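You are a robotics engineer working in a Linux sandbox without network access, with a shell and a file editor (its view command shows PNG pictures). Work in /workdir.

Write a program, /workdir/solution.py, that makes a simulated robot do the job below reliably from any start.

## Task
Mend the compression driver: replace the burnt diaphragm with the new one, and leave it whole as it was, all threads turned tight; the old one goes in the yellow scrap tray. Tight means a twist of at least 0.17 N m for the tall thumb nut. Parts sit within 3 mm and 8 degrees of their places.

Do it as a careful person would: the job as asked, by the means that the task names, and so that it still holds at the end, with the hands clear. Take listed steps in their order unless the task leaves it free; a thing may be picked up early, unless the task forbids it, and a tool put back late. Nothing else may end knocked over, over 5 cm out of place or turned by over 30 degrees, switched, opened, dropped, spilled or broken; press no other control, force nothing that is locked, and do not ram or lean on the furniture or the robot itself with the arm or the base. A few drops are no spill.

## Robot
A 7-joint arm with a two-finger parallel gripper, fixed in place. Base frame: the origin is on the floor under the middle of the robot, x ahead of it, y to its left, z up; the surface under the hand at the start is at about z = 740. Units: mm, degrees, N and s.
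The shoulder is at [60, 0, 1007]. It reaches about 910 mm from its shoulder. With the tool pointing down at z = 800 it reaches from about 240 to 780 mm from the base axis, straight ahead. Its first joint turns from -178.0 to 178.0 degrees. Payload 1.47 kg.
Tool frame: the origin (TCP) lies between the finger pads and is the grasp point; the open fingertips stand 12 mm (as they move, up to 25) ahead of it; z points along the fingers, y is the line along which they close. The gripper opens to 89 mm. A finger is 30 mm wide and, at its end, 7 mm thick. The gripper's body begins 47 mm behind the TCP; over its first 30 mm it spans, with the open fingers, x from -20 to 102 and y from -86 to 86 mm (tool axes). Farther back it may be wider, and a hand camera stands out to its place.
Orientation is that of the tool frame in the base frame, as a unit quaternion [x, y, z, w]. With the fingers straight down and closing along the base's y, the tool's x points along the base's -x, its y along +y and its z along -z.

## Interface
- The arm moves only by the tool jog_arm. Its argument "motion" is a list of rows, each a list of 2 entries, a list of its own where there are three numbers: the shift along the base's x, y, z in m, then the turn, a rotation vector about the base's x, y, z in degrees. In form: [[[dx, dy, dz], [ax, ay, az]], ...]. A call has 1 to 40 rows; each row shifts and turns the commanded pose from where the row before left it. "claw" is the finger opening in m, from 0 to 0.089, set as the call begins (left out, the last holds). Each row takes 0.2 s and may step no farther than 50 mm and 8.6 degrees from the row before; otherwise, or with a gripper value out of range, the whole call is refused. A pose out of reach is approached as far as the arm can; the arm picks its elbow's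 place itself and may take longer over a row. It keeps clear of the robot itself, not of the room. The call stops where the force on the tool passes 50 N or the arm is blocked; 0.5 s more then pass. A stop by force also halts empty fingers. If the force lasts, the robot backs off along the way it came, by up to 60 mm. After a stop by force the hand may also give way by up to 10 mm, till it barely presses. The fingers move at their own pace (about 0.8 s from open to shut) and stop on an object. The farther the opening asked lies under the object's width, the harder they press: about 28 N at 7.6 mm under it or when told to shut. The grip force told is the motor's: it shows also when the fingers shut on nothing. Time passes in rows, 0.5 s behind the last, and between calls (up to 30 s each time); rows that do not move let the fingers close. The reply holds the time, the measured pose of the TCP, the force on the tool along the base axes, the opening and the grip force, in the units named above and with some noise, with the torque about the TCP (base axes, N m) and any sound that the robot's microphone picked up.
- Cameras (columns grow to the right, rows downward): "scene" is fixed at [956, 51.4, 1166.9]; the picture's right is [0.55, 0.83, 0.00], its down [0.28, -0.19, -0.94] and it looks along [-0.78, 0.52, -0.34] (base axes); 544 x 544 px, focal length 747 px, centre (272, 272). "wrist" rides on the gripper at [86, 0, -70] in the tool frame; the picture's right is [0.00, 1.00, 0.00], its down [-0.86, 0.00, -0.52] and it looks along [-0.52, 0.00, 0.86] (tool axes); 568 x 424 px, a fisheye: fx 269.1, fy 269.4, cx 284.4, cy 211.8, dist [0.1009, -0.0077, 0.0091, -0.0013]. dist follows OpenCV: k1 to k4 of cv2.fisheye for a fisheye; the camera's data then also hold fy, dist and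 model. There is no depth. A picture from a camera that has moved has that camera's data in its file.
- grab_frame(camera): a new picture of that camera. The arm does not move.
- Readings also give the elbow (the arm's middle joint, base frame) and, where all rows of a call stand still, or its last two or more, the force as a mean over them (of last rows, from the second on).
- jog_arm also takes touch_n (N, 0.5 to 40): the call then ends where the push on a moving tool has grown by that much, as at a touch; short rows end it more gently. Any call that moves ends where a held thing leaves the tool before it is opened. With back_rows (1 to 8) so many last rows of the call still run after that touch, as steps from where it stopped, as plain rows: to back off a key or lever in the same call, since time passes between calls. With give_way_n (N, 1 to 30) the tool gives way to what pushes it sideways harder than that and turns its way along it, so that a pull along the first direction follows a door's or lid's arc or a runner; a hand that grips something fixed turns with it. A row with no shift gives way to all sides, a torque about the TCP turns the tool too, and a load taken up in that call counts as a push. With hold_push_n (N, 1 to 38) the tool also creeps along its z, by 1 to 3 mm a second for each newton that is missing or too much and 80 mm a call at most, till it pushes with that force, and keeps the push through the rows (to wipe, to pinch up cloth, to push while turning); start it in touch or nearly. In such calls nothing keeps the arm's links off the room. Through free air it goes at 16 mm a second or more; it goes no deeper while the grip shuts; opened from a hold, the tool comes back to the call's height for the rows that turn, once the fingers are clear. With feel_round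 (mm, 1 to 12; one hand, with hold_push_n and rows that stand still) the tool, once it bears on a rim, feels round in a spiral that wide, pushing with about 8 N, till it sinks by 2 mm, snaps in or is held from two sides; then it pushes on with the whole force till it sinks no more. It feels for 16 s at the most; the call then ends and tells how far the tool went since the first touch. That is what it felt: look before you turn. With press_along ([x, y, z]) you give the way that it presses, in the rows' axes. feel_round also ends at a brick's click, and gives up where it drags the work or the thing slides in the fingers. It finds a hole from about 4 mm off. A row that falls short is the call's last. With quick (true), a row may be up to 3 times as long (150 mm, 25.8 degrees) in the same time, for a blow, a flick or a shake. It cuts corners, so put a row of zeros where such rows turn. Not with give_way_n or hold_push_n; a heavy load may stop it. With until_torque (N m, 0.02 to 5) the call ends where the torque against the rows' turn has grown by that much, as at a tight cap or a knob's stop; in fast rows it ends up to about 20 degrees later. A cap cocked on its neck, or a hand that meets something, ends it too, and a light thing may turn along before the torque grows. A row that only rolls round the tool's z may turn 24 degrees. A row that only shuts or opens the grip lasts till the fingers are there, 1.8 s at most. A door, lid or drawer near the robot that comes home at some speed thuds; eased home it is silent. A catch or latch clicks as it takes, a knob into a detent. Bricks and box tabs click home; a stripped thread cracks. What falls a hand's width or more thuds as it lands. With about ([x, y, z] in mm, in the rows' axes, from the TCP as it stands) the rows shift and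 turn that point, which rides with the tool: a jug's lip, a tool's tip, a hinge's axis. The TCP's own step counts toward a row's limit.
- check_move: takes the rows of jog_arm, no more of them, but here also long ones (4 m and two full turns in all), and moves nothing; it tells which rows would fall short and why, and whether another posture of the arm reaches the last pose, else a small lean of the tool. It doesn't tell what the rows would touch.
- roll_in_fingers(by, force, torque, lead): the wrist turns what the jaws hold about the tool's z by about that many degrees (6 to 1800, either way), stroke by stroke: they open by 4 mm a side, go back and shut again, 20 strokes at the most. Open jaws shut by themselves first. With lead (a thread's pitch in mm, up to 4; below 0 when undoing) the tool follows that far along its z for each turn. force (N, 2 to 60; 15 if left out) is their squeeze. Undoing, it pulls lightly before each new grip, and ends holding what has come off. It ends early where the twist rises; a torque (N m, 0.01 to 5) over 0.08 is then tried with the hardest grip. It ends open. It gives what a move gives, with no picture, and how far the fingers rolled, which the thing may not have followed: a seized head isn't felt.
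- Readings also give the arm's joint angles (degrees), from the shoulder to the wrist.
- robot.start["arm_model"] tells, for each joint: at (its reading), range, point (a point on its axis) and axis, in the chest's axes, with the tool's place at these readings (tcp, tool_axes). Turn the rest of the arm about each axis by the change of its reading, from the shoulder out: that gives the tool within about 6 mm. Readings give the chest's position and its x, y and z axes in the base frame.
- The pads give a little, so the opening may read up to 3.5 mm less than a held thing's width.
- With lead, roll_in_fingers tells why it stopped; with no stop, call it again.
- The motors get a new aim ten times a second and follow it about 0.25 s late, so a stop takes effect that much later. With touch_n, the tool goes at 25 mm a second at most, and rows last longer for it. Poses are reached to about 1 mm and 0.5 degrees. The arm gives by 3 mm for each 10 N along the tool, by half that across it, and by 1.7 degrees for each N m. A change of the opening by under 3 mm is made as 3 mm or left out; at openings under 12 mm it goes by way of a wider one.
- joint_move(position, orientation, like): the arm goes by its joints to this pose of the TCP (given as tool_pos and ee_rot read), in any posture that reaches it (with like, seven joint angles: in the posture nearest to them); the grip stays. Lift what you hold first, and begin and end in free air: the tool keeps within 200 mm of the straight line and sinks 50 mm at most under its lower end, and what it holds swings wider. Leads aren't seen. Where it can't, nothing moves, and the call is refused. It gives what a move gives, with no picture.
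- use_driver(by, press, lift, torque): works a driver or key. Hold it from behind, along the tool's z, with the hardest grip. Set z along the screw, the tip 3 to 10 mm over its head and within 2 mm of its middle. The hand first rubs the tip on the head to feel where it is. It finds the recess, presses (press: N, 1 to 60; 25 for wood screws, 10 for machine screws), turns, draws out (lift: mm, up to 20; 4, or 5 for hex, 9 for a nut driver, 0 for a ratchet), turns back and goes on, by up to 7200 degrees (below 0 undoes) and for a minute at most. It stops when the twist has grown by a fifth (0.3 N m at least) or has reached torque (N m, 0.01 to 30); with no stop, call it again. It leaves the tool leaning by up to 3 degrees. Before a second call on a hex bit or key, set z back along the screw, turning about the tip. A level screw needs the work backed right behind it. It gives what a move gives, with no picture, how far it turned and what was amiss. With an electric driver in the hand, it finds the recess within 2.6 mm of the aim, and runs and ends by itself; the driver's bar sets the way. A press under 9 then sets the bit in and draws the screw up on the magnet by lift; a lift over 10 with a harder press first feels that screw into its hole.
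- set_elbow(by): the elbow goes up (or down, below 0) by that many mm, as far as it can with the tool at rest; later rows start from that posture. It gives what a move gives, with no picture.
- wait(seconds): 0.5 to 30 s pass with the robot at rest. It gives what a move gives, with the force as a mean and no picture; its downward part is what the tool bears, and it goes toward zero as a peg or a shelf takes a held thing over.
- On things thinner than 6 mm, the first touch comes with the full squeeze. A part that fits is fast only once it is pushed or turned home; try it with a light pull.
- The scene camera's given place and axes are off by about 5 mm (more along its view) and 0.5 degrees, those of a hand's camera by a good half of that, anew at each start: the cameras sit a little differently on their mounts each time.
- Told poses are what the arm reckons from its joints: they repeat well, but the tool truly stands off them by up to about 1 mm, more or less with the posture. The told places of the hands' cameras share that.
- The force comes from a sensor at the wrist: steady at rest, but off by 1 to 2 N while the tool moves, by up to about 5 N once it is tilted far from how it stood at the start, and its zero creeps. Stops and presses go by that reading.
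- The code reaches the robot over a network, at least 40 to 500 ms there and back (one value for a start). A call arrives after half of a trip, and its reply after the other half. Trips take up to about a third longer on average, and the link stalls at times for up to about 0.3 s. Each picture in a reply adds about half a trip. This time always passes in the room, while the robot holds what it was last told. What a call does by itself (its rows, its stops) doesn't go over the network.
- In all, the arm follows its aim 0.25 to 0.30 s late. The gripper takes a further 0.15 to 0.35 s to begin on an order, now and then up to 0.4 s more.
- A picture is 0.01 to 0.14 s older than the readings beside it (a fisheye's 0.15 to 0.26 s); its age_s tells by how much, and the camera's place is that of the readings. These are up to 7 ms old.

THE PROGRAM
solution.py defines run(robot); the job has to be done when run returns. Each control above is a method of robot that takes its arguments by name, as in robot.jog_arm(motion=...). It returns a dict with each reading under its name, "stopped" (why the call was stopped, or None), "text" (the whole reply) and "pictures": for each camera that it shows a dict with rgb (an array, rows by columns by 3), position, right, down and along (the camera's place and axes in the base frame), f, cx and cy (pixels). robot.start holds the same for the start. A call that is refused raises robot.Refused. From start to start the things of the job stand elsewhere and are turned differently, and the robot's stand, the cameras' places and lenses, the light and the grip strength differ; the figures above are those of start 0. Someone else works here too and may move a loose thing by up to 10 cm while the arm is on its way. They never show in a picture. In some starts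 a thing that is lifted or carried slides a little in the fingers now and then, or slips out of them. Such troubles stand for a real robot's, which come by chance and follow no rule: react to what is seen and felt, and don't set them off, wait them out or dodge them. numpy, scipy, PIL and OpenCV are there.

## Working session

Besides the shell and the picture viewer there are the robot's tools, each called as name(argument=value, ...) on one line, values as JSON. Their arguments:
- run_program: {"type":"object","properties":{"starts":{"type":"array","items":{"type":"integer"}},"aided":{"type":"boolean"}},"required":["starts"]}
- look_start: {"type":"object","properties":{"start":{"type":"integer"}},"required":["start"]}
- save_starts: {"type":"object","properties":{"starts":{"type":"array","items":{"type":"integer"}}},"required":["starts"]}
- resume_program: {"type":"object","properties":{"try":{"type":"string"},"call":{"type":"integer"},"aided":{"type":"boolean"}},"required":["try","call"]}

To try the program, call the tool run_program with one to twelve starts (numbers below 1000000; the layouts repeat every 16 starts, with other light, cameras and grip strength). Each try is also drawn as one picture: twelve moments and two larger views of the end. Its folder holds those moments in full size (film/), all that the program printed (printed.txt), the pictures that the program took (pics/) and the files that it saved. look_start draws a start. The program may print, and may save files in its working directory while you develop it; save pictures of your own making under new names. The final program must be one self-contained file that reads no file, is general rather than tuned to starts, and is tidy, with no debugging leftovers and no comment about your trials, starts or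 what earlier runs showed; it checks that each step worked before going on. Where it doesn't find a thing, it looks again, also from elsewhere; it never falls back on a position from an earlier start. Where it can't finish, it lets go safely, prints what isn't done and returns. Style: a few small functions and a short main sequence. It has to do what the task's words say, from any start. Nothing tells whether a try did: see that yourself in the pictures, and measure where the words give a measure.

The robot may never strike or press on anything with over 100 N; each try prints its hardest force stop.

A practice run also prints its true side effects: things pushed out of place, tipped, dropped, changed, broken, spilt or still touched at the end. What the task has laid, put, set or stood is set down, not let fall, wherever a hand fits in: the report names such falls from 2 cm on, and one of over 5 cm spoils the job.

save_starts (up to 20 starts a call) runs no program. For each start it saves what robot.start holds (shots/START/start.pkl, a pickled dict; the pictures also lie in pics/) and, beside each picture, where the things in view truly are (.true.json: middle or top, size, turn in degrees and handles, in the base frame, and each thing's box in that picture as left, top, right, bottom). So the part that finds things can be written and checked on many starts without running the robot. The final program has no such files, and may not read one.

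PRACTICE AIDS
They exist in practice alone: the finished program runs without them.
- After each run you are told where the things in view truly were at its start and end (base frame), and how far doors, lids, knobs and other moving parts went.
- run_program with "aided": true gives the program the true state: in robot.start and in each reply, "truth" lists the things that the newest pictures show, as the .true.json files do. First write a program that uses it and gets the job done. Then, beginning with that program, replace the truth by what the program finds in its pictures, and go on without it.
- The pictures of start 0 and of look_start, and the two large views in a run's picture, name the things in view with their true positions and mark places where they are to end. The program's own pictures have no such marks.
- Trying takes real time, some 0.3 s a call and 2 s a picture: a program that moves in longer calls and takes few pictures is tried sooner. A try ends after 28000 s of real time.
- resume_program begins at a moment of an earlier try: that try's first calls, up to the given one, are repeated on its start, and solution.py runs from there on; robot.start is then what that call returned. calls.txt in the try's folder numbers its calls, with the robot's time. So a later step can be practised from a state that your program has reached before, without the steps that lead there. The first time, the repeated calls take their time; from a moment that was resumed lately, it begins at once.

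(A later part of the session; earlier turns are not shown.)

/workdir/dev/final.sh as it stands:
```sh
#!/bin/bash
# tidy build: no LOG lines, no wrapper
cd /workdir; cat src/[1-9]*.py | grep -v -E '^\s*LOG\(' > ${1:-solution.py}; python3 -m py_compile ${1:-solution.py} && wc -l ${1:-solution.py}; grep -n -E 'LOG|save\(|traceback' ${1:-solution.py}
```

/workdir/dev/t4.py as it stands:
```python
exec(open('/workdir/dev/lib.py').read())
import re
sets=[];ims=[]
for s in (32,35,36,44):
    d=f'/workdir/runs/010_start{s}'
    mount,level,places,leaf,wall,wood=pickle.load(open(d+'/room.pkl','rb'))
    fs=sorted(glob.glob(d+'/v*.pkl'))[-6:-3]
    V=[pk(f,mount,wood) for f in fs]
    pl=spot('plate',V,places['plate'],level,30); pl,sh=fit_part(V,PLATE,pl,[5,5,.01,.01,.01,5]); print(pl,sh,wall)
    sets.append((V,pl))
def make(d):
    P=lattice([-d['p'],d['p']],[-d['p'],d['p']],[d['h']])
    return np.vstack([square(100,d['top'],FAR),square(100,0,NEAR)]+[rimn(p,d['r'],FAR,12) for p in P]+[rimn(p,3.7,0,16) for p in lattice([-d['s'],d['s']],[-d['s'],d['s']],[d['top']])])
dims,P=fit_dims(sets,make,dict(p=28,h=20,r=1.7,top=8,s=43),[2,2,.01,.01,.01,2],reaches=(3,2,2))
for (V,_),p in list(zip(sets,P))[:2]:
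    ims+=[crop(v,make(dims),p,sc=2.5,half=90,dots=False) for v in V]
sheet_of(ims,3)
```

```bash
cd /workdir && dev/final.sh && awk 'length>120' solution.py | wc -l && python3 /tmp/t4.py 2>&1 | tail; sed -n 1,560p solution.py
```

```text
1556 solution.py
"""Mends the compression driver: nuts and cover off, diaphragm changed, cover and nuts back on."""
import copy
import math
import re
from collections import namedtuple
from contextlib import suppress
from functools import cache
from itertools import product

import cv2
import numpy as np
from scipy.optimize import least_squares, minimize
from scipy.spatial.transform import Rotation

BENCH = 740.0                     # nominal height of the bench top
SHOULDER = np.array([60.0, 0.0])
UP = np.array([0.0, 0.0, 1.0])
ORIGIN = np.zeros(6)


class Trouble(Exception):
    """A step did not work and could not be put right."""


class Slipped(Exception):
    """The held part has left the fingers."""


# ---------------------------------------------------------------- geometry

def wrap(angle, period=360.0):
    return (angle + period / 2) % period - period / 2


def heading(v):
    return math.degrees(math.atan2(v[1], v[0]))


def polar(radius, angle, z=0.0):
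    a = np.radians(angle)
    return np.stack(np.broadcast_arrays(radius * np.cos(a), radius * np.sin(a), z), -1)


def spin(yaw):
    return Rotation.from_euler("z", yaw, degrees=True).as_matrix()


def turn(rotvec):
    return Rotation.from_rotvec(rotvec, degrees=True).as_matrix()


def at(p, z):
    return np.array([p[0], p[1], z], float)


def lattice(*axes):
    return np.stack(np.meshgrid(*axes, indexing="ij"), -1).reshape(-1, len(axes))


def ramp(x, low, high):
    return np.clip((x - low) / (high - low), 0, 1)


def fingertip(gap):
    """How far the fingertips stand ahead of the TCP at this opening."""
    return float(np.interp(gap, [0, 25, 34, 55, 70, 89], [24.3, 25.0, 24.5, 22.1, 18.7, 12.0]))


def frame(pose):
    """Axes of a pose: x, y, z, lean about x and y, heading."""
    return turn([pose[3], pose[4], 0]) @ spin(pose[5])


def upright(p, z, yaw):
    return np.array([p[0], p[1], z, 0, 0, yaw], float)


def leaning(p, lean, way, yaw):
    """A pose whose top leans by an angle toward a heading."""
    return np.r_[p[:3], polar(lean, way + 90)[:2], yaw]


def placed(pose, points):
    return pose[:3] + points @ frame(pose).T


def pose_of(origin, axes, near):
    """The pose with these axes, its heading counted on from near."""
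    up = axes[:, 2]
    lean = np.cross(UP, up) * math.degrees(math.acos(min(up[2], 1))) / max(np.hypot(*up[:2]), 1e-9)
    return np.r_[origin, lean[:2], near + wrap(heading(turn(-lean) @ axes[:, 0]) - near)]


def carried(pose, start, end):
    """Where a pose gets to when it rides along with another from start to end."""
    change = frame(end) @ frame(start).T
    return pose_of(end[:3] + change @ (pose[:3] - start[:3]), change @ frame(pose), pose[5] + end[5] - start[5])


def raised(pose, by):
    return pose + np.r_[by * UP, 0, 0, 0]


def spun(pose, by):
    return pose + np.r_[0, 0, 0, 0, 0, by]


def apart(p, q):
    return np.linalg.norm(np.subtract(p[..., :2], q[..., :2]), axis=-1)


def tilt(pose):
    return math.hypot(pose[3], pose[4])


def bearing(p):
    return heading(np.asarray(p)[:2] - SHOULDER)


# ---------------------------------------------------------------- pictures

def pick(image, pixels):
    """The image's values at any array of pixel positions; zero outside."""
    flat = pixels.reshape(-1, 2).astype(np.float32)
    flat = np.pad(flat, ((0, 256 - len(flat) % 256), (0, 0))).reshape(-1, 256, 2)
    values = cv2.remap(image, flat, None, cv2.INTER_LINEAR).reshape(-1, *image.shape[2:])
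    return values[:pixels[..., 0].size].reshape(pixels.shape[:-1] + image.shape[2:])


class View:
    """A wrist picture with its camera model and colour maps."""

    def __init__(self, picture, tool_pos, tool_axes, gap, mount):
        self.picture, self.tool_pos, self.tool_axes = picture, tool_pos, tool_axes
        self.told_axes = Rotation.from_matrix(np.array([picture[k] for k in ("right", "down", "along")]).T).as_matrix()
        self.rgb = picture["rgb"].astype(np.float32)
        log = np.log(cv2.GaussianBlur(self.rgb, (0, 0), 0.7) + 8)
        self.tint = np.dstack([log[..., 0] - log[..., 1], log[..., 2] - log[..., 1], log[..., 1]])
        self.mount(mount)
        self.free = np.ones(self.rgb.shape[:2], np.float32)
        self.free[int(0.8 * len(self.free)):] = 0
        for side in (-1, 1):
            pad = lattice([-16.5, 16.5], [gap / 2 - 1, gap / 2 + 10], [fingertip(gap) + 1.5, -20])
            link = lattice([-20, 20], [gap / 2 + 2, gap / 2 + 22], [fingertip(gap) - 28, -47])
            for part in (pad, link):
                self.hide(tool_pos + part * [1, side, 1] @ tool_axes.T)

    def mount(self, error):
        """Applies the camera's mounting error: a shift and a turn in tool axes."""
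        self.origin = self.picture["position"] + self.tool_axes @ error[:3]
        self.axes = turn(self.tool_axes @ error[3:]) @ self.told_axes

    def project(self, points):
        q, c = (points - self.origin) @ self.axes, self.picture
        side = np.hypot(q[..., 0], q[..., 1]) + 1e-9
        angle = np.minimum(np.arctan2(side, q[..., 2]), 1.5)
        scale = angle * np.polyval([*c["dist"][::-1], 1], angle ** 2) / side
        return np.stack([c["cx"] + c["f"] * scale * q[..., 0], c["cy"] + c["fy"] * scale * q[..., 1]], -1) - 0.5

    def read(self, image, points):
        return pick(image, self.project(points))

    def hide(self, points):
        """Leaves out the pixels that a convex body covers."""
        cv2.fillConvexPoly(self.free, cv2.convexHull(self.project(points).astype(np.int32)), 0)

    def without(self, bodies):
        """The same view with these convex bodies left out."""
        view = copy.copy(self)
        view.free = self.free.copy()
        for body in bodies:
            view.hide(body)
        return view

    def matte(self):
        """The same view with highlights flattened and colours deepened, for the outline of bright metal."""
        view, log = copy.copy(self), np.log(cv2.GaussianBlur(self.rgb, (0, 0), 0.7) + 8)
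        light = log.mean(2, keepdims=True)
        view.rgb = np.exp(3 * (log - light) + np.minimum(light, np.median(light[self.free == self.free.max()]) - 0.5))
        return view

    def warm_pixels(self):
        """Tints of the pixels most likely to show the bench's wood."""
        pixels = self.tint[self.free > 0]
        pixels = pixels[pixels[:, 2] > np.median(pixels[:, 2]) - 0.5]
        warmth = pixels[:, 0] - pixels[:, 1]
        low, high = np.percentile(warmth, [60, 88])
        return pixels[(warmth > low) & (warmth < high)]

    def paint(self, wood):
        """Makes a soft map of each thing's colour, judged against the tint of the bench."""
        u, v, light = np.moveaxis(self.tint - wood, 2, 0)
        like_wood = (np.hypot(u, v) < 0.06) & (self.free > 0)
        light = light - np.median(light[like_wood] if like_wood.any() else light)
        maps = {
            "blue": ramp(v - u, 0.28, 0.42) * ramp(v, 0.12, 0.22) * ramp(light, 0.3, 0.1),
            "green": ramp(-u, 0.12, 0.2) * ramp(v + 0.5 * u, 0.06, -0.02),
            "red": ramp(u, 0.08, 0.2) * ramp(v + 0.5 * u, -0.02, 0.08),
            "yellow": ramp(-v, 0.18, 0.32) * ramp(light, -0.3, 0.0) * ramp(u + 0.4 * v, 0.08, 0.0),
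            "white": ramp(light, 0.1, 0.28) * ramp(np.hypot(u + 0.09, v - 0.11), 0.16, 0.09),
            "wood": ramp(np.hypot(u, v), 0.11, 0.06) * ramp(light, -0.9, -0.6),
            "brown": ramp(light, -0.25, -0.55) * ramp(u + 0.5 * v, -0.01, 0.04),
            "grey": ramp(np.hypot(u + 0.11, v - 0.08), 0.1, 0.06) * ramp(light, -0.9, -0.6),
            "black": ramp(light, -0.15, -0.5) * ramp(np.hypot(u + 0.11, v - 0.16), 0.17, 0.1),
        }
        self.maps = {name: image.astype(np.float32) for name, image in maps.items()}


# ---------------------------------------------------------------- rough search

def kind(name):
    return name.rstrip(" 1234")


def disc(inner, outer):
    return lambda x, y: (np.hypot(x, y) >= inner) & (np.hypot(x, y) <= outer)


def slab(length, width):
    return lambda x, y: (abs(x) <= length / 2) & (abs(y) <= width / 2)


# colour, height over the bench, where the colour is, its blurred border, its surroundings, turns to try
LOOKS = {
    "driver": ("grey", 50, disc(32, 55), disc(0, 64), disc(0, 80), [0]),
    "cover": ("blue", 16, disc(0, 50), disc(0, 66), disc(0, 85), [0]),
    "new diaphragm": ("red", 10, disc(19, 26), disc(13, 33), disc(0, 42), [0]),
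    "burnt diaphragm": ("brown", 10, disc(0, 26), disc(0, 33), disc(0, 42), [0]),
    "nut": ("black", 40, disc(4, 11), disc(0, 17), disc(0, 25), [0]),
    "stand": ("green", 10, disc(5, 19), disc(0, 24), disc(0, 30), [0]),
    "plate": ("green", 8, slab(97, 97), slab(104, 104), slab(125, 125), range(0, 90, 5)),
    "tray": ("yellow", 26, slab(124, 104), slab(140, 120), slab(165, 145), range(0, 180, 6)),
}


def mosaic(views, colour, near, z, span, cell):
    """A colour's map on a level plane: the plane's points, the map, and where nothing saw it."""
    steps = np.arange(-span, span + 0.1, cell)
    ground = lattice(near[0] + steps, near[1] + steps, [z]).reshape(len(steps), -1, 3)
    total, weight = 0, 1e-9
    for view in views:
        pixels = view.project(ground)
        sharpness = (300 / np.linalg.norm(ground - view.origin, axis=-1)) ** 4 * pick(view.free, pixels)
        total, weight = total + sharpness * pick(view.maps[colour], pixels), weight + sharpness
    return ground, (total / weight).astype(np.float32), (weight < 0.01).astype(np.float32)


def spots(name, views, near, levels, span):
    """Rough poses, with how well they match, of a thing that stands on one of these levels within span of a point."""
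    colour, height, inside, border, around, yaws = LOOKS[kind(name)]
    cell = float(np.clip(span / 100, 1, 4))
    steps, found = cell * np.arange(-int(110 / cell), int(110 / cell) + 1), []
    for level in levels:
        ground, seen, unseen = mosaic(views, colour, near, level + height, span + 110, cell)
        for yaw in yaws:
            x, y, _ = np.moveaxis((lattice(steps, steps, [0]) @ spin(yaw)).reshape(len(steps), -1, 3), 2, 0)
            full, empty = inside(x, y), around(x, y) & ~border(x, y)
            full, empty = full / full.sum(), empty / empty.sum()
            match = cv2.filter2D(seen, -1, full - 1.5 * empty) - cv2.filter2D(unseen, -1, 0.3 * empty)
            peaks = (match > 0.2) & (match == cv2.dilate(match, np.ones((9, 9)))) & (apart(ground, near) <= span)
            found += [(score, upright(p, level, yaw)) for score, p in zip(match[peaks], ground[peaks])]
    return sorted(found, key=lambda sighting: -sighting[0])


def spot(name, views, near, level, span):
    """The rough pose of a thing that shows clearly, or None."""
    return next((pose for score, pose in spots(name, views, near, [level], span) if score > 0.45), None)


def descend(cost, start, steps, tolerance):
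    """Searches from a start, with first steps of these sizes, for where a cost is least."""
    simplex = start + steps * np.eye(len(start) + 1, len(start), -1)
    return minimize(cost, start, method="Nelder-Mead",
                    options={"initial_simplex": simplex, "xatol": 0.5, "fatol": tolerance})


def sheet(across, up):
    """Points of the leaflet's leaning sheet, from the middle of its foot line."""
    return np.stack(np.broadcast_arrays(across, up * 0.5, up * 0.866), -1)


def find_leaflet(views, near):
    """The pose of the leaflet's foot line, from where its white margins lie, or None."""
    across, up = np.linspace(-195, 195, 14), np.linspace(15, 290, 9)
    whites = [cv2.morphologyEx(cv2.blur(view.maps["white"] * view.free, (3, 3)), cv2.MORPH_CLOSE, np.ones((5, 5)))
              for view in views]

    def whiteness(poses, inset):
        x, y, z = np.vstack([sheet(across, inset), sheet(across, 305 - inset),
                             sheet(210 - inset, up), sheet(inset - 210, up)]).T
        points = poses[:, None] * [1, 1, 0] + polar(x, poses[:, 2:], BENCH + z) + polar(y, poses[:, 2:] + 90)
        return sum(view.read(white, points).mean(1) for view, white in zip(views, whites))

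    def contrast(poses, width):
        return whiteness(poses, width) - whiteness(poses, -width)

    steps = np.arange(-400, 401, 25.0)
    poses = lattice(near[0] + steps, near[1] + steps, np.arange(-60, 61, 10.0))
    poses[:, 2] += np.degrees(np.arctan2(poses[:, 1], poses[:, 0] - SHOULDER[0])) - 90
    rough = np.concatenate([contrast(part, 18) for part in np.array_split(poses, 8)])
    fits = []
    for pose in poses[np.argsort(-rough)[:4]]:
        for width in (12, 4):
            fit = descend(lambda x: -contrast(x[None], width)[0], pose, [width, width, width / 3], 0.005)
            pose = fit.x
        fits.append((-fit.fun, upright(pose, BENCH, pose[2])))
    score, pose = max(fits, key=lambda fit: fit[0])
    return pose if score > 0.3 else None


# ---------------------------------------------------------------- exact poses from edges

# Which part of an outline shows: the half near the eye, the far half from above or from beneath,
# all of it, or a cylinder's side.
NEAR, FAR, BENEATH, WHOLE, FLANK = 1, -1, -2, 0, 2


def rim(middle, radius, half=WHOLE):
    """Rows of point, outward direction and half along a level circle."""
    outward = polar(1, np.linspace(0, 360, int(np.clip(4 * radius, 16, 90)), endpoint=False))
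    return np.c_[middle + radius * outward, outward, np.full(len(outward), half)]


def square(middle, size, half=WHOLE):
    """The same along a level square."""
    count = int(np.clip(size / 2, 3, 20))
    side = lattice([size / 2], np.linspace(-0.35, 0.35, count) * size, [0])
    return np.vstack([np.c_[middle + side @ spin(a).T, np.tile(polar(1, a), (count, 1)), np.full(count, half)]
                      for a in range(0, 360, 90)])


def flanks(bottom, top, radius):
    """Rows along the two sides of an upright cylinder, which turn with the eye."""
    return np.array([[x, 0, z, 0, 0, 0, FLANK] for x in (-radius, radius) for z in np.arange(bottom, top, 0.7)])


def shifted(model, by):
    return model + np.r_[by, 0, 0, 0, 0]


def match_edges(view, model, pose, reach):
    """For each model point in sight, the nearest strong edge across the outline."""
    eye = (view.origin - pose[:3]) @ frame(pose)
    facing, hidden = np.sum(model[:, 3:6] * (eye - model[:, :3]), 1), np.where(model[:, 2] < eye[2], BENEATH, FAR)
    model = model[(facing * model[:, 6] >= 0) & (model[:, 6] != hidden)]
    flank = model[:, 6:] == FLANK
    points = np.where(flank, model[:, :3] @ spin(heading(eye) + 90).T, model[:, :3])
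    pixels = view.project(placed(pose, points))
    along = view.project(placed(pose, points + 0.1 * np.where(flank, UP, np.cross(UP, model[:, 3:6])))) - pixels
    along /= np.linalg.norm(along, axis=1, keepdims=True)
    normals, steps = along[:, ::-1] * [1, -1], np.arange(-reach - 1, reach + 1.01, 0.5)
    lines = pixels[:, None] + steps[:, None] * normals[:, None]
    profile = np.sqrt(sum(pick(view.rgb, lines + s * along[:, None]) for s in (-0.8, 0, 0.8)) / 3 + 4)
    slope = np.linalg.norm(profile[:, 2:] - profile[:, :-2], axis=2)
    peak = (slope[:, 1:-1] >= slope[:, 2:]) & (slope[:, 1:-1] >= slope[:, :-2])
    best = (slope[:, 1:-1] * peak * np.exp(-0.5 * (steps[2:-2] / reach) ** 2)).argmax(1)
    before, top, after = (slope[np.arange(len(best)), best + k] for k in range(3))
    shift = steps[best + 2] + 0.25 * (after - before) / np.maximum(2 * top - before - after, 1e-6) * peak.any(1)
    shown = pick(view.free, lines).min(1) > 0.9
    targets, weights = pixels + shift[:, None] * normals, ramp(top, 0.25, 1) * peak.any(1)
    return points[shown], normals[shown], targets[shown], weights[shown]


def fit_part(views, model, start, spread, mount=None, reaches=(8, 5, 3, 2), facing=0.0):
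    """Fits a part's pose to its edges, and the camera's mounting error if given; also tells the share that fits.

    The spread says how far the pose may lie from the start, in axes that face a given way.
    """
    spread = np.r_[spread, [] if mount is None else [3, 3, 0.01, 0.3, 0.3, 0.3]]
    axes = spin(facing)

    def unpack(x):
        x = x * spread
        pose = start + np.r_[axes @ x[:3], axes @ x[3:6]]
        return pose if mount is None else np.r_[pose, mount + x[6:]]

    def misses(fit):
        for view in views if mount is not None else ():
            view.mount(fit[6:])
        return np.concatenate([np.sum((view.project(placed(fit, points)) - targets) * normals, 1)
                               for view, (points, normals, targets, _) in zip(views, matches)])

    def cost(x):
        miss = misses(unpack(x))
        return np.r_[np.sqrt(weights) * miss / (1 + (5 * miss / reach) ** 2) ** 0.4, x]

    x = np.zeros(len(spread))
    for reach in reaches:
        matches = [match_edges(view, model, unpack(x)[:6], reach) for view in views]
        weights = np.concatenate([match[3] for match in matches])
        x = least_squares(cost, x, x_scale=np.minimum(1 / spread, 1), max_nfev=20).x
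    return unpack(x), float(np.sum((abs(misses(unpack(x))) < 0.8) & (weights > 0.2)) / max(len(weights), 20))


def best_turn(views, marks, pose, turns):
    """The pose, turned by the angle at which its marks lie on the strongest edges."""
    poses = [spun(pose, angle) for angle in turns]
    return max(poses, key=lambda pose: sum(match_edges(view, marks, pose, 1)[3].sum() for view in views))

# ---------------------------------------------------------------- the arm

SQUEEZE = 12.0                    # the opening asked lies this far under a held thing's width
SHORT = "out of reach"


def rows(poses):
    """The shifts and turns that lead from each pose to the next."""
    turns = [Rotation.from_matrix(frame(b) @ frame(a).T).as_rotvec(degrees=True) for a, b in zip(poses, poses[1:])]
    return np.stack([np.diff(poses, axis=0)[:, :3] / 1000, np.round(turns, 5)], 1).tolist()


class Arm:
    """Moves the tool between poses; keeps the pose it was last told and the width of what it holds."""

    def __init__(self, robot):
        self.robot, self.aim, self.width, self.tare = robot, np.zeros(6), None, np.zeros(3)
        self.note(robot.start)
        self.aim[5] = bearing(self.pos) - self.joints[6]
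        self.aim = self.pose()

    def note(self, reply):
        self.reply, self.joints = reply, reply["joint angles"]
        self.stopped = reply["stopped"] or (SHORT if SHORT in reply["text"] else None)
        if "near the robot's body" in reply["text"]:
            self.stopped = SHORT
        self.pos, self.gap = np.array(reply["tool_pos"], float), reply["finger_gap"]
        self.axes = Rotation.from_quat(reply["ee_rot"]).as_matrix()
        self.force = np.array(reply.get("mean force", reply["ft_force"]), float) - self.tare
        self.twist = reply["moment"][2]

    def pose(self):
        return pose_of(self.pos, self.axes * [1, -1, -1], self.aim[5])

    def steps(self, stations, step=35.0):
        """Poses from the aim through the stations, each within a row of the one before."""
        poses = [self.aim]
        for station in stations:
            change = station - poses[-1]
            angle = 7.2 if change[:5].any() else 24
            count = max(np.linalg.norm(change[:3]) / step, np.linalg.norm(change[3:]) / angle)
            poses += list(np.linspace(poses[-1], station, 1 + math.ceil(count))[1:])
        return poses

    def reaches(self, stations):
        poses = self.steps(stations)
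        motion = rows(poses[::math.ceil(len(poses) / 39)] + poses[-1:])
        return "fall short" not in self.robot.check_move(motion=motion)["text"]

    def go(self, *stations, step=35.0, grip=None, rest=0, **options):
        """Moves through the stations, after setting the grip; tells whether it got to the end."""
        poses = self.steps(stations, step)
        if grip is not None:
            poses, options["claw"] = poses[:1] * 3 + poses, min(grip, 89) / 1000
        poses += poses[-1:] * max(rest, 2 - len(poses))
        for first in range(0, len(poses) - 1, 40):
            part = poses[first:first + 41]
            self.note(self.robot.jog_arm(motion=rows(part), **options))
            self.aim = part[-1].copy()
            if self.stopped:
                self.resume(part)
            if self.width and self.has_lost_hold():
                self.width = None
                raise Slipped
            if self.stopped:
                return False
        return True

    def has_lost_hold(self):
        return self.gap < self.width - 4 or self.reply["finger_force"] < 3 or "left the tool" in (self.stopped or "")

    def resume(self, poses):
        """Takes up the aim where a call was stopped on its way through the poses."""
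        row = re.search(r"row (\d+)", self.reply["text"])
        self.aim = poses[min(int(row[1]), len(poses) - 1) if row else -1].copy()
        moved = (np.ptp(poses, axis=0) > 1e-6) | ("on the row's line" not in self.stopped)
        self.aim[moved] = self.pose()[moved]

    def shift(self, by, **options):
        return self.go(self.aim + np.r_[by, np.zeros(6 - len(by))], **options)

    def raise_elbow(self):
        """Brings the elbow back up into the arm's plane, from which moves and turns let it wander."""
        if abs(self.joints[2]) > 30:
            self.note(self.robot.set_elbow(by=300))

    def is_twisted(self):
        """Whether the wrist's range of turn is no longer centred on the arm."""
        return abs(wrap(bearing(self.aim) - self.aim[5] - self.joints[6])) > 25

    def untwist(self):
        """Takes up the plain posture by a joint move, which may swing wide."""
        way = bearing(self.aim)
        plain = upright(SHOULDER + polar(380, way)[:2], self.aim[2], way)
        quaternion = Rotation.from_matrix(frame(plain) * [1, -1, -1]).as_quat()
        with suppress(self.robot.Refused):
            self.note(self.robot.joint_move(position=plain[:3].tolist(), orientation=quaternion.tolist(),
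                                            like=[way, 0, 0, 110, 0, 70, 0]))
            self.aim = plain

    def grasp(self, width):
        """Shuts the fingers on a thing of this width; tells whether it is between them."""
        self.go(grip=width - SQUEEZE, rest=2)
        self.width = self.gap if abs(self.gap - width) < 3.5 else None
        return self.width is not None

    def release(self, gap):
        self.width = None
        self.stand(grip=gap)

    def stand(self, grip=None):
        """Comes to rest in free air, where the force is nought and the aim agrees with the measured position."""
        self.go(grip=grip, rest=2)
        self.tare = self.tare + self.force
        if np.linalg.norm(self.aim[:3] - self.pos) > 1.5:
            self.aim[:3] = self.pos

    def rest(self):
        """Stands still for a moment; tells the twist on the tool."""
        self.go()
        return self.twist

    def settle(self, target):
        """Brings the measured position close to the target's, in free air."""
        self.go(target, rest=2)
        for _ in range(2):
            if apart(target, self.pos) > 0.6:
                self.shift(0.7 * at(target[:3] - self.pos, 0), rest=2)

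    def touch_down(self, lowest, push=3.0):
        """Goes down slowly until the tool bears on something; tells whether it does."""
        return not self.shift((lowest - self.aim[2]) * UP, step=2.0, touch_n=push)

    def bear_down(self, lowest):
        """Goes on down step by step, after a touch that may have come early; tells whether it gets this low."""
        while self.pos[2] > lowest and self.force[2] < 3 and self.aim[2] > lowest - 4:
            self.shift(-1.5 * UP, rest=2)
        return self.pos[2] <= lowest

    def feel_round(self):
        """Feels for the hole or pin under the held part, then eases off, so that the aim is where the tool stands."""
        self.go(rest=4, hold_push_n=6, feel_round=4, press_along=[0, 0, -1])
        self.go(rest=2)
        for _ in range(5):
            if np.linalg.norm(self.force) > 1.8:
                self.shift(0.45 * self.force, rest=2)
        self.aim = self.pose()

    def photograph(self, mount):
        self.stand()
        picture = self.robot.grab_frame(camera="wrist")["pictures"]["wrist"]
        return View(picture, self.pos, self.axes, self.gap, mount)


# ---------------------------------------------------------------- the things

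STUDS = polar(46.65, [45, 135, 225, 315])         # in the driver's frame
PINS = polar(38.9, [45, 135, 225, 315])           # in the parking plate's frame
PLATE_TOP, TRAY_FLOOR, DRIVER_TOP, FLANGE_TOP, KNOB_TOP, NUT_TOP = 8.2, 4.0, 50.0, 58.0, 87.4, 100.0
NUTS = ["nut 1", "nut 2", "nut 3", "nut 4"]
```

```bash
cd /workdir && sed -n 560,1060p solution.py
```

```text
NUT_HEAD = np.vstack([rim(41.9 * UP, 12.5, FAR), rim(29.6 * UP, 12.5, NEAR), rim(41.8 * UP, 2.6)])
SEATED_HEADS = [shifted(NUT_HEAD, stud + FLANGE_TOP * UP) for stud in STUDS]
CLOSED_DRIVER = np.vstack([*SEATED_HEADS, rim(57.6 * UP, 57.2, FAR), rim(73.1 * UP, 33)])
PLATE = np.vstack([square(PLATE_TOP * UP, 100, FAR), square(0 * UP, 100, NEAR)]
                  + [rim(screw, 3.7) for screw in lattice([-43, 43], [-43, 43], [PLATE_TOP])]
                  + [rim(pin + 20.2 * UP, 1.15, FAR) for pin in PINS])
LOCATING_PINS = np.vstack([rim(polar(22.6, angle, 56), 1.3) for angle in (90, 270)])

# Edges that show at any turn, edges that tell the turn, the turn after which it looks the same;
# the least tilt that pictures can tell; its radius and height; the TCP's height and the opening when it is held.
Part = namedtuple("Part", "outline marks period wobble radius top grip width")
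DIAPHRAGM = Part(
    outline=np.vstack([rim(8.9 * UP, 27.85, FAR), rim(9.3 * UP, 27.5, NEAR), rim(0.7 * UP, 27.7, NEAR),
                       rim(9.9 * UP, 18, NEAR)]),
    marks=np.vstack([rim(polar(22.87, angle, 8.9), 2.1) for angle in (90, 270)]
                    + [square(polar(22.8, angle, 10), 6.2) for angle in (0, 180)]),
    period=180, wobble=2.5, radius=28, top=10, grip=24.2, width=55.3)
COVER = Part(
    outline=np.vstack([rim(8.3 * UP, 56.8, FAR), rim(0 * UP, 56.8, NEAR), rim(22.9 * UP, 32.9), rim(36.3 * UP, 17.85)]),
    marks=np.vstack([rim(stud + 8.3 * UP, 3.8) for stud in STUDS]),
    period=90, wobble=1.5, radius=57, top=23, grip=48.6, width=36.0)
NUT = Part(
    outline=np.vstack([NUT_HEAD, rim(41.2 * UP, 11.8, NEAR), rim(0 * UP, 5.8, NEAR)]),
    marks=None, period=None, wobble=5, radius=12.5, top=42, grip=55.0, width=24.8)
DRIVER = Part(
    outline=rim(DRIVER_TOP * UP, 58.4),
    marks=np.vstack([rim(stud + 66.9 * UP, 1.5, FAR) for stud in STUDS]),
    period=90, wobble=9, radius=60, top=50, grip=None, width=None)
PARTS = {"new diaphragm": DIAPHRAGM, "burnt diaphragm": DIAPHRAGM, "cover": COVER, "nut": NUT, "driver": DRIVER}


def edges(part):
    return part.outline if part.marks is None else np.vstack([part.outline, part.marks])


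def posts_at(points, radius, top):
    return [[p[0], p[1], top, radius] for p in points]


# each thing as upright cylinders: x, y, top, radius
POSTS = {
    "driver": [[0, 0, DRIVER_TOP, 60]] + posts_at(STUDS, 2.5, 67),
    "cover": [[0, 0, 8.3, 57], [0, 0, 23, 33], [0, 0, 37.4, 18]],
    "new diaphragm": [[0, 0, 10, 28], [0, 0, 16, 14]],
    "burnt diaphragm": [[0, 0, 10, 28], [0, 0, 16, 14]],
    "nut": [[0, 0, 42, 12.5]],
    "stand": [[0, 0, 11, 22]],
    "plate": posts_at(lattice(*[np.linspace(-42, 42, 8)] * 2), 9, PLATE_TOP) + posts_at(PINS, 2, 20.2),
    "tray": (posts_at(lattice([-63, 63], np.linspace(-53, 53, 16)), 4, 29)
             + posts_at(lattice(np.linspace(-63, 63, 18), [-53, 53]), 4, 29)),
}


def hand_points(gap):
    """Points on the outside of the hand, with z up from the TCP."""
    inner, tip = gap / 2, fingertip(gap)
    boxes = [([-15, 15], [inner, inner + 7], [-tip]),                 # fingertip
             ([-17, 17], [inner, inner + 14], [13 - tip, 15]),        # finger
             ([-12, 12], [inner, inner + 22], [20]),                  # hinge
             ([-10, 10], [inner, 53 + 0.4 * gap], [45, 65]),          # knuckle
             ([-28, 28], [0, 52], [47]),                              # palm
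             ([-38, 38], [0, 54], [110, 170]),                        # body
             ([-58, -40], [0, 16], [82, 127]),                        # box on its back
             ([75, 108], [0, 16], [66, 100]),                         # camera
             ([-45, 45], [0, 45], [230, 290])]                        # wrist
    half = np.vstack([lattice(np.linspace(*x, 5), np.linspace(*y, 3), z) for x, y, z in boxes])
    return np.vstack([half, half * [1, -1, 1]])


# ---------------------------------------------------------------- the room

MARGIN = 10.0                                     # kept between the hand and the leaflet or wall
BERTH, LOW_BERTH = 22.0, 12.0                     # kept from all things on the way, with an empty hand and with a load
HEADROOM = 18.0                                   # under a load, so that it falls clear of the fingers if it slips


class Room:
    """What is known of the bench, and moves that keep clear of all that stands on it."""

    def __init__(self, arm):
        self.arm, self.mount, self.level = arm, np.zeros(6), BENCH
        self.wood, self.leaflet, self.overview = None, None, []
        self.inward, self.depth = None, None      # the way across the bench; its front edge and the wall along that way
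        self.places = {}                          # the pose of each thing that is not in the hand
        self.held, self.hold = None, None         # the part in the hand, and its pose there

    def load(self):
        return PARTS[kind(self.held)] if self.arm.width else None

    def look(self):
        view = self.arm.photograph(self.mount)
        if self.wood is not None:
            self.prepare(view)
        return view

    def prepare(self, view):
        view.paint(self.wood)
        if self.leaflet is not None:
            across = np.linspace(-214, 214, 9)
            face, foot = sheet(*lattice(across, np.linspace(0, 310, 7)).T), lattice(across, [190], [0])
            view.hide(placed(self.leaflet, np.vstack([face, foot])))

    def floor(self, p, but=None):
        """The height of what a part would stand on at a point."""
        posts = self.posts(but)
        return posts[(apart(posts, p) < posts[:, 3]) & (posts[:, 3] > 5), 2].max()

    def posts(self, but=None):
        """The bench and the things on it as rows of x, y, top and radius."""
        shapes = [(pose, np.array(POSTS[kind(name)], float)) for name, pose in self.places.items() if name != but]
        things = [np.c_[placed(pose, shape[:, :3]), shape[:, 3]] for pose, shape in shapes]
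        return np.vstack([[0, 0, self.level, 2000]] + things)

    def body(self, gap):
        """Points on the hand at this opening, and on the part that it holds."""
        load = [placed(self.hold, self.load().outline[::3, :3])] if self.load() else []
        return np.vstack([hand_points(gap)] + load)

    def clearance(self, poses, points):
        """How far these points of the hand stay from the leaflet and the wall at each pose."""
        points = np.array([placed(pose, points) for pose in poses])
        least = np.full(len(poses), 500.0)
        if self.leaflet is not None:
            x, y, z = np.moveaxis((points - self.leaflet[:3]) @ frame(self.leaflet), 2, 0)
            outside = np.stack([abs(x) - 210, np.max([0.5 * z - 0.866 * y, z - 265, y - 193], 0)])
            least = (np.linalg.norm(np.maximum(outside, 0), axis=0) + np.minimum(outside.max(0), 0)).min(1)
        if self.depth is not None:
            least = np.minimum(least, (self.depth[1] - points @ self.inward).min(1))
        return least

    def space(self, poses, points, above, but=None):
        """How far, sideways, these points of the hand stay from all that reaches up to them."""
        posts, least = self.posts(but), []
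        for pose in poses:
            hand = placed(pose, points)
            hand = hand[hand[:, 2] < posts[:, 2].max() + above, None]
            gaps = np.where(hand[..., 2] < posts[:, 2] + above, apart(hand, posts) - posts[:, 3], 99)
            least.append(gaps.min(initial=99))
        return np.array(least)

    def path(self, route, points):
        """Poses in short steps along a route, each high enough for these points to pass over all that is near.

        A load goes slowly and no higher than it must, so that it would not fall far.
        """
        step, berth, above = (14, LOW_BERTH, HEADROOM) if self.load() else (25, BERTH, BERTH)
        poses, posts = route[:1], self.posts()
        for a, b in zip(route, route[1:]):
            count = max(apart(a, b) / step, np.linalg.norm((b - a)[3:]) / 7, 1)
            poses = np.vstack([poses, np.linspace(a, b, 1 + math.ceil(count))[1:]])
        lacks = [np.where(apart(hand, posts) < posts[:, 3] + berth, posts[:, 2] + above - hand[..., 2], -999).max()
                 for hand in (placed(pose, points[points[:, 2] < 130])[:, None] for pose in poses)]
        steps = abs(np.arange(len(poses)) - np.arange(len(poses))[:, None])
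        lowest = (poses[:, 2] + lacks - 20 * np.maximum(steps - 1, 0)).max(1)
        poses[:, 2] = lowest if self.load() else np.maximum(lowest, poses[:, 2])
        return poses

    def routes(self, start, goal, points):
        """Paths clear of the leaflet and the wall, with any load over the bench; the lowest and straightest first."""
        routes = [[start, goal], [start, np.r_[start[:3], goal[3:]], goal], [start, np.r_[goal[:3], start[3:]], goal]]
        depths, inward = np.array([start[:3], goal[:3]]) @ self.inward, np.r_[self.inward, 0, 0, 0]
        for away in (20, 50, 90, 140):
            corners = np.array([start, goal]) - np.outer(depths - depths.min() + away - 15, inward)
            routes += [[start, (start + goal) / 2 - 1.5 * away * inward, goal], [start, *corners, goal]]
        paths = cache(lambda k: self.path(routes[k], points))
        for floor, k in product((0, 120, 170, 240), range(len(routes))):
            poses = np.maximum(paths(k), np.r_[-np.inf, -np.inf, self.level + floor, [-np.inf] * 3])
            wrist = 175 - abs(poses[:, 5] - [bearing(pose) for pose in poses])
            inside = poses[:, :3] @ self.inward - self.depth[0] if self.load() else np.full(len(poses), 99)
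            needs = ((self.clearance(poses, points), 25), (apart(poses, SHOULDER), 240), (wrist, 15), (inside, 70))
            if all(has.min() >= min(need, has[0] - 3, has[-1] - 3) for has, need in needs):
                yield [*poses, goal]
        yield [np.r_[pose[:2], self.level + 360, pose[3:]] for pose in (start, goal)] + [goal]

    def follow(self, goal, grip=None):
        """Goes by the first route that the arm can take; tells whether there is one."""
        arm = self.arm
        route = next(filter(arm.reaches, self.routes(arm.aim, goal, self.body(max(arm.gap, grip or 0)))), None)
        if route and not arm.go(*route, grip=grip) and arm.stopped != SHORT:
            raise Trouble("the hand met something on its way")
        return route is not None and not arm.stopped

    def straighten(self):
        """Puts the arm's posture right, if need be high over the bench and away from the wall."""
        arm = self.arm
        arm.raise_elbow()
        if arm.is_twisted():
            high = np.r_[SHOULDER + polar(380, bearing(arm.aim))[:2], self.level + 360, arm.aim[3:]]
            if not self.follow(high):
                arm.shift((high[2] - arm.aim[2]) * UP, touch_n=10)
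            if arm.pos[2] > self.level + 300:
                arm.untwist()

    def travel(self, goal, grip=None):
        """Goes over and round all that is in the way to the goal; tells whether the arm reaches it."""
        points = self.body(self.arm.gap if grip is None else grip)
        if self.clearance([goal], points) < -MARGIN / 2 or self.space([goal], points, -3) < 0:
            return False
        for attempt in range(2):
            if attempt or not (self.load() or tilt(self.arm.aim) > 3):
                self.straighten()
            if self.follow(goal, grip):
                if not self.load():
                    self.arm.raise_elbow()
                return True
        return False

    def lookouts(self, p, rise, ahead, points):
        """Poses, by heading, from which the camera can look at a point.

        They are higher and farther out where room is short; with no room at all, the hand looks from where it is.
        """
        yaws = bearing(p) + np.arange(-150, 151, 10.0)
        for extra in (0, 25, 50, 100, 200):
            over = p + rise * UP + extra * (UP - self.inward / 2)
            poses = np.array([upright(over - polar(ahead, yaw), over[2], yaw) for yaw in yaws])
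            radius = apart(poses, SHOULDER)
            free = (self.clearance(poses, points) > 1.5 * MARGIN) & (self.space(poses, points, 12) > 12)
            free &= (radius > 210) & (radius < 705 - (over[2] - BENCH - 120) / 3)
            if free.sum() >= 6:
                return poses[free]
        return self.arm.aim[None].copy()

    def look_round(self, p, *plan):
        """Pictures of a point, each from a height and a distance, at headings spread as widely as there is room."""
        arm, part, views = self.arm, self.load(), []
        gap = 70 if part is None else arm.gap
        for k, (rise, ahead) in enumerate(plan):
            poses = self.lookouts(p, rise, ahead, self.body(gap))
            if not views:
                flip = abs(poses[0, 5] - arm.aim[5]) > abs(poses[-1, 5] - arm.aim[5])
            share = np.linspace(0.15, 0.85, len(plan))[::-1 if flip else 1][k]
            yaw = poses[round(share * (len(poses) - 1)), 5] if len(plan) > 1 else arm.aim[5]
            for pose in poses[np.argsort(abs(poses[:, 5] - yaw))[:16:5]]:
                if self.travel(pose, grip=gap if abs(arm.gap - gap) > 3 else None):
                    break
            views.append(self.look())
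            if part is not None:
                views[-1].hide(placed(carried(self.hold, ORIGIN, arm.pose()), part.outline[:, :3] * [1.1, 1.1, 1]))
        return views

    def assemble(self, driver):
        """Notes where the parts of the closed driver are."""
        top = raised(driver, DRIVER_TOP)
        self.places.update({"driver": driver, "burnt diaphragm": top, "cover": top.copy()})
        for nut, stud in zip(NUTS, placed(driver, STUDS)):
            self.places[nut] = upright(stud, driver[2] + FLANGE_TOP, 0)


# ---------------------------------------------------------------- finding the things

def overlook(room, direction):
    """Pictures from high up, all round a place near enough to the robot to be clear of any wall."""
    arm, height, radius = room.arm, BENCH + 330, 390
    side = math.copysign(1, arm.aim[5] - bearing(arm.aim))
    now = [apart(arm.aim, SHOULDER), bearing(arm.aim), arm.aim[5]]
    arc = np.linspace(now, [radius, direction, direction + 135 * side], 5)
    arc[1:, 0] = np.minimum(arc[1:, 0], max(arc[0, 0] - 60, radius))
    if not arm.go(*[upright(SHOULDER + polar(r, a)[:2], height, yaw) for r, a, yaw in arc], step=45):
        raise Trouble("the hand met something on its way")
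    views = []
    for yaw in (135, 60, -60, -135):
        arm.go(upright(arm.aim, height, direction + side * yaw))
        views.append(room.look())
    return views


def search(room, wanted):
    """Looks over the bench from above until all wanted things, each on its level, are seen; tells their rough poses."""
    scene, views, found = room.arm.robot.start["pictures"]["scene"], room.overview, dict.fromkeys(wanted)
    middle = scene["position"] + scene["along"] * (BENCH + 50 - scene["position"][2]) / scene["along"][2]
    for direction in bearing(middle) + np.array([0, 30, -30, 65, -65]):
        views += overlook(room, direction)
        near = at(SHOULDER + polar(500, direction)[:2], BENCH)
        if room.wood is None:
            room.wood = np.median(np.vstack([view.warm_pixels() for view in views]), 0)
        for view in views:
            view.paint(room.wood)
        room.leaflet = find_leaflet(views[-4:], near) if room.leaflet is None else room.leaflet
        for view in views:
            room.prepare(view)
        for name, level in wanted.items():
            found[name] = spot(name, views, near, level, 650) if found[name] is None else found[name]
        missing = [name for name in wanted if found[name] is None]
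        if room.leaflet is not None and not missing:
            break
    if missing:
        raise Trouble("did not find the " + " or the ".join(missing))
    return found


def survey(room):
    """Notes roughly where the things of the job, the leaflet and the bench's edges are."""
    room.arm.go(upright(room.arm.aim, BENCH + 330, room.arm.aim[5]), grip=89)
    room.places = search(room, {"cover": BENCH + DRIVER_TOP, "plate": BENCH, "new diaphragm": BENCH, "tray": BENCH})
    room.assemble(upright(room.places["cover"], BENCH, 0))
    stand = spot("stand", room.overview, room.places["plate"], BENCH, 300)
    if stand is not None:
        room.places["stand"] = stand
    room.places["plate"], _ = fit_part(room.overview, PLATE, room.places["plate"], [10, 10, 0.01, 0.01, 0.01, 8])
    find_edges(room)


def find_edges(room):
    """Finds the bench's front edge and its back edge, behind which the wall stands."""
    middle = np.mean([pose[:3] for pose in room.places.values()], 0)
    ground, wood, _ = mosaic(room.overview, "wood", middle, BENCH, 450, 5)
    bench = ground[cv2.erode((wood > 0.5).astype(np.uint8), np.ones((3, 3))) > 0]
    back = room.leaflet[5] + 90 if room.leaflet is not None else bearing(middle)
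    room.inward = polar(1, back + wrap(room.places["plate"][5] - back, 90))
    things = [pose[:3] @ room.inward for pose in room.places.values()]
    counts, depths = np.histogram(bench @ room.inward, middle @ room.inward + np.arange(-450, 451, 10))
    front, rear = depths[np.argmax(counts > 0.5 * counts.max())] - 5, np.percentile(bench @ room.inward, 99.5) + 10
    room.depth = min(front, min(things) - 30), max(rear, max(things) + 60)


def nut_heading(views, middle):
    """The closed driver's rough heading, from where the black heads of its nuts show."""
    heads = STUDS[:, None] + polar(8, np.arange(0, 360, 45), NUT_TOP)

    def blackness(yaw):
        return sum(view.read(view.maps["black"], middle + heads @ spin(yaw).T).sum() for view in views)

    return max(range(0, 90, 3), key=blackness)


def calibrate(room):
    """Finds the closed driver exactly, and with it how the camera really sits on the hand."""
    for rise in (45, 70, 55):
        driver = room.places["driver"]
        views = room.look_round(driver[:3] + NUT_TOP * UP, (rise, 20), (rise + 10, 80), (rise + 55, 5), (rise, 20))
        cover = spot("cover", views, driver, room.level + DRIVER_TOP, 150)
        if cover is None:
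            continue
        driver = upright(cover, room.level, nut_heading(views, at(cover, room.level)))
        fit, share = fit_part(views, CLOSED_DRIVER, driver, [10, 10, 10, 0.01, 0.01, 5], room.mount, (12, 8, 5, 3, 2))
        room.assemble(upright(fit, room.level, fit[5]) if share > 0.45 else driver)
        if share > 0.45:
            room.level = feel_knob(room, fit[:6]) - KNOB_TOP
            room.mount = raised(fit[6:], fit[2] - room.level)
            room.assemble(upright(fit, room.level, fit[5]))
            return
    raise Trouble("could not make out the driver")


def feel_knob(room, driver):
    """The height of the cover's knob, as the shut fingers feel it between the nuts."""
    arm, expected = room.arm, np.array([driver[2], room.level]) + KNOB_TOP + fingertip(0)
    yaws = [yaw for yaw in driver[5] + np.arange(-360, 361, 90) if abs(yaw - bearing(driver)) < 150]
    poses = np.array([upright(driver, expected.min(), yaw) for yaw in yaws])
    ease = np.minimum(room.clearance(poses, hand_points(0)), 30) - abs(poses[:, 5] - arm.aim[5]) / 50
    for pose in poses[np.argsort(-ease)]:
        if room.travel(upright(pose, expected.max() + 14, pose[5]), grip=0) and arm.touch_down(pose[2] - 10):
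            height = arm.pos[2] - fingertip(0)
            arm.shift(35 * UP)
            return height
    raise Trouble("did not feel the driver where it was seen")


def find_plate(room):
    """Finds the plate with the pins on which the nuts wait.

    The first stud is then the one nearest to the plate, and the first pin the one farthest from the driver.
    """
    for rise in (60, 90, 50):
        plate = room.places["plate"]
        views = room.look_round(plate[:3] + PLATE_TOP * UP, (rise, 30), (rise + 10, 50), (rise, 30))
        rough = spot("plate", views, plate, room.level, 40)
        plate, share = fit_part(views, PLATE, plate if rough is None else rough, [5, 5, 0.3, 0.01, 0.01, 5])
        if share > 0.4:
            driver = room.places["driver"]
            way = heading(plate - driver) - heading(STUDS[0])
            room.places["plate"] = upright(plate, plate[2], way + wrap(plate[5] - way, 90))
            room.assemble(upright(driver, driver[2], way + wrap(driver[5] - way, 90)))
            find_edges(room)
            return
    raise Trouble("could not make out the plate for the nuts")


# ---------------------------------------------------------------- finding loose parts

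HEAD = 35.8 * UP                  # the middle of a nut's head
FALLEN_NUT = np.vstack([rim(41.9 * UP, 12.3, FAR), rim(41.6 * UP, 12.3, NEAR), rim(29.8 * UP, 12.3, NEAR),
                        rim(29.6 * UP, 12.3, BENEATH), rim(0 * UP, 6.3, NEAR), rim(0 * UP, 6.3, BENEATH),
                        flanks(31, 41, 12.3), flanks(2, 20, 6.3)])


def righted(part, pose):
    """The upright pose that has the part's top in the same place."""
    return upright(placed(pose, part.top * UP), pose[2], pose[5])


def recognise(views, part, guess):
    """A part's exact pose from a close guess, and the share of its edges that fit."""
    pose, share = fit_part(views, part.outline, guess, [4, 4, 3, 6, 6, 0.01], reaches=(12, 8, 5, 3, 2))
    if part.marks is not None:
        pose = best_turn(views, part.marks, pose, np.arange(-part.period / 2, part.period / 2, 2))
        pose, share = fit_part(views, edges(part), pose, [4, 4, 3, 6, 6, 3], reaches=(3, 2, 2))
    if tilt(pose) < 2.5 * part.wobble:
        spread = [2, 2, 2, 0.01, 0.01, 2]
        level, level_share = fit_part(views, edges(part), righted(part, pose), spread, reaches=(5, 3, 2))
        if tilt(pose) < part.wobble or level_share > share - 0.05:
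            return level, level_share
    return pose, share


def lying(middle, way, lean=78, offset=HEAD):
    """The pose of a fallen part, leaning a given way, with a point of its axis at the middle."""
    pose = leaning(ORIGIN, lean, way, 0)
    return np.r_[middle - placed(pose, offset), pose[3:]]


def best_fit(fits):
    return max(fits, key=lambda fit: fit[1])


def recognise_fallen(views, p):
    """The same for a nut that lies on its side or stands on its head at a point."""
    views = [view.matte() for view in views]
    guesses = [(lying(p[:3] + 12 * UP, way), [5, 5, 5, 12, 12, 0.01]) for way in range(0, 360, 24)]
    guesses.append((lying(p[:3] + 6 * UP, 0, 179), [5, 5, 3, 0.01, 0.01, 0.01]))
    return best_fit(fit_part(views, FALLEN_NUT, guess, spread, reaches=(12, 8, 5, 3, 2)) for guess, spread in guesses)


def recognise_leaning(views, name, p, yaw):
    """The same for a diaphragm or the cover that leans on something, which its colour shows roughly first."""
    part, colour = PARTS[kind(name)], LOOKS[kind(name)][0]
    circles = polar(part.radius + np.array([[-7], [-3], [4], [9]]), np.arange(0, 360, 12), 8.5)

    def mismatch(x):
        points = placed(np.r_[x, 0], circles)
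        return sum(view.read(view.maps[colour] * view.free, points).mean(1) for view in views) @ [-1, -1, 1, 1]

    guesses = [leaning(p + part.radius * math.sin(math.radians(lean)) * UP, lean, way, 0)[:5]
               for lean, way in product((20, 55), range(0, 360, 60))]
    fits = sorted((descend(mismatch, guess, 12, 0.01) for guess in guesses), key=lambda fit: fit.fun)
    return best_fit(recognise(views, part, np.r_[fit.x[:3], steeper * fit.x[3:], yaw])
                    for fit, steeper in product(fits[:3], (1, 1.35)))


def centre(name, pose):
    return placed(pose, HEAD if kind(name) == "nut" else PARTS[kind(name)].top * UP)


def cylinder(pose, radius, height):
    return placed(pose, polar(radius, np.arange(0, 360, 15), [[0], [height]]).reshape(-1, 3))


def other_nuts(room, name):
    return [cylinder(room.places[nut], 14, 44) for nut in NUTS if nut != name and nut in room.places]


def sightings(room, name, views, near):
    """Rough poses of a part on the bench near a point or on the driver, the likeliest first."""
    driver, lifts = room.places["driver"], np.array([-26, -14, 4] if name in NUTS else [0, 22])
    nuts, body = other_nuts(room, name), [cylinder(driver, 63, DRIVER_TOP)] * (name != "driver")
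    found = spots(name, [view.without(nuts + body) for view in views], near, room.level + lifts, 200)
    if body and apart(driver, near) < 150:
        levels = room.level + DRIVER_TOP + lifts + 8 * (name in NUTS)
        found += spots(name, [view.without(nuts) for view in views], driver, levels, 52)
    found.sort(key=lambda sighting: -sighting[0])
    return [pose for _, pose in found if room.depth[0] < pose[:3] @ room.inward < room.depth[1] - 15]


def examine(room, name, views, rough, yaw):
    """The best fit of a part at a rough pose, however it lies, and the share of its edges that fit."""
    p, views = at(rough, room.floor(rough, but=name)), [view.without(other_nuts(room, name)) for view in views]
    fit = recognise(views, PARTS[kind(name)], upright(p, p[2], yaw))
    if fit[1] < 0.65 and name != "driver":
        fit = best_fit([fit, recognise_fallen(views, p) if name in NUTS else recognise_leaning(views, name, p, yaw)])
    face = placed(fit[0], polar(8, np.arange(0, 360, 45), 9))
    if name == "new diaphragm" and np.mean([view.read(view.maps["red"], face) for view in views]) > 0.6:
        return lying(face.mean(0), heading(frame(fit[0])[:, 2]) + 180, min(180 - tilt(fit[0]), 179), 0 * UP), fit[1]
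    return fit


def locate(room, name):
    """Finds a part exactly: where it was last known, else at each likely spot round about, also seen from high up."""
    part, last = PARTS[kind(name)], room.places[name]
    plan = [(45, 25), (55, 45)] if name in NUTS else [(50, 30), (60, 55), (50, 30)]
    views = room.look_round(centre(name, last), *plan)
    pose, share = recognise(views, part, last) if tilt(last) < 45 else (last, 0)
    seen, here, tried = list(views), centre(name, last), []
    for attempt in range(12):
        needed = 0.62 if attempt == 0 else 0.45 if tilt(pose) < 45 else 0.4 if apart(pose, last) > 2 else 0.3
        if share > needed - attempt / 200:
            room.places[name] = pose
            return pose
        if attempt % 4 == 2:
            seen += room.look_round(here if attempt > 2 else centre(name, last), (190, 60), (190, 60), (190, 60))
        rough = next((pose for pose in sightings(room, name, seen, last)
                      if sum(apart(pose, old) < 20 for old in tried) <= attempt // 6), None)
        if rough is None:
            continue
        tried.append(rough)
        if attempt or apart(rough, here) > 30:
            here = at(rough, room.floor(rough, but=name) + max(part.top, 1.4 * part.radius))
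            views = room.look_round(here, (45, 30), (55, 55), (45, 30))
            seen += views
            rough = next((pose for pose in sightings(room, name, views, here) if apart(pose, here) < 25), rough)
```

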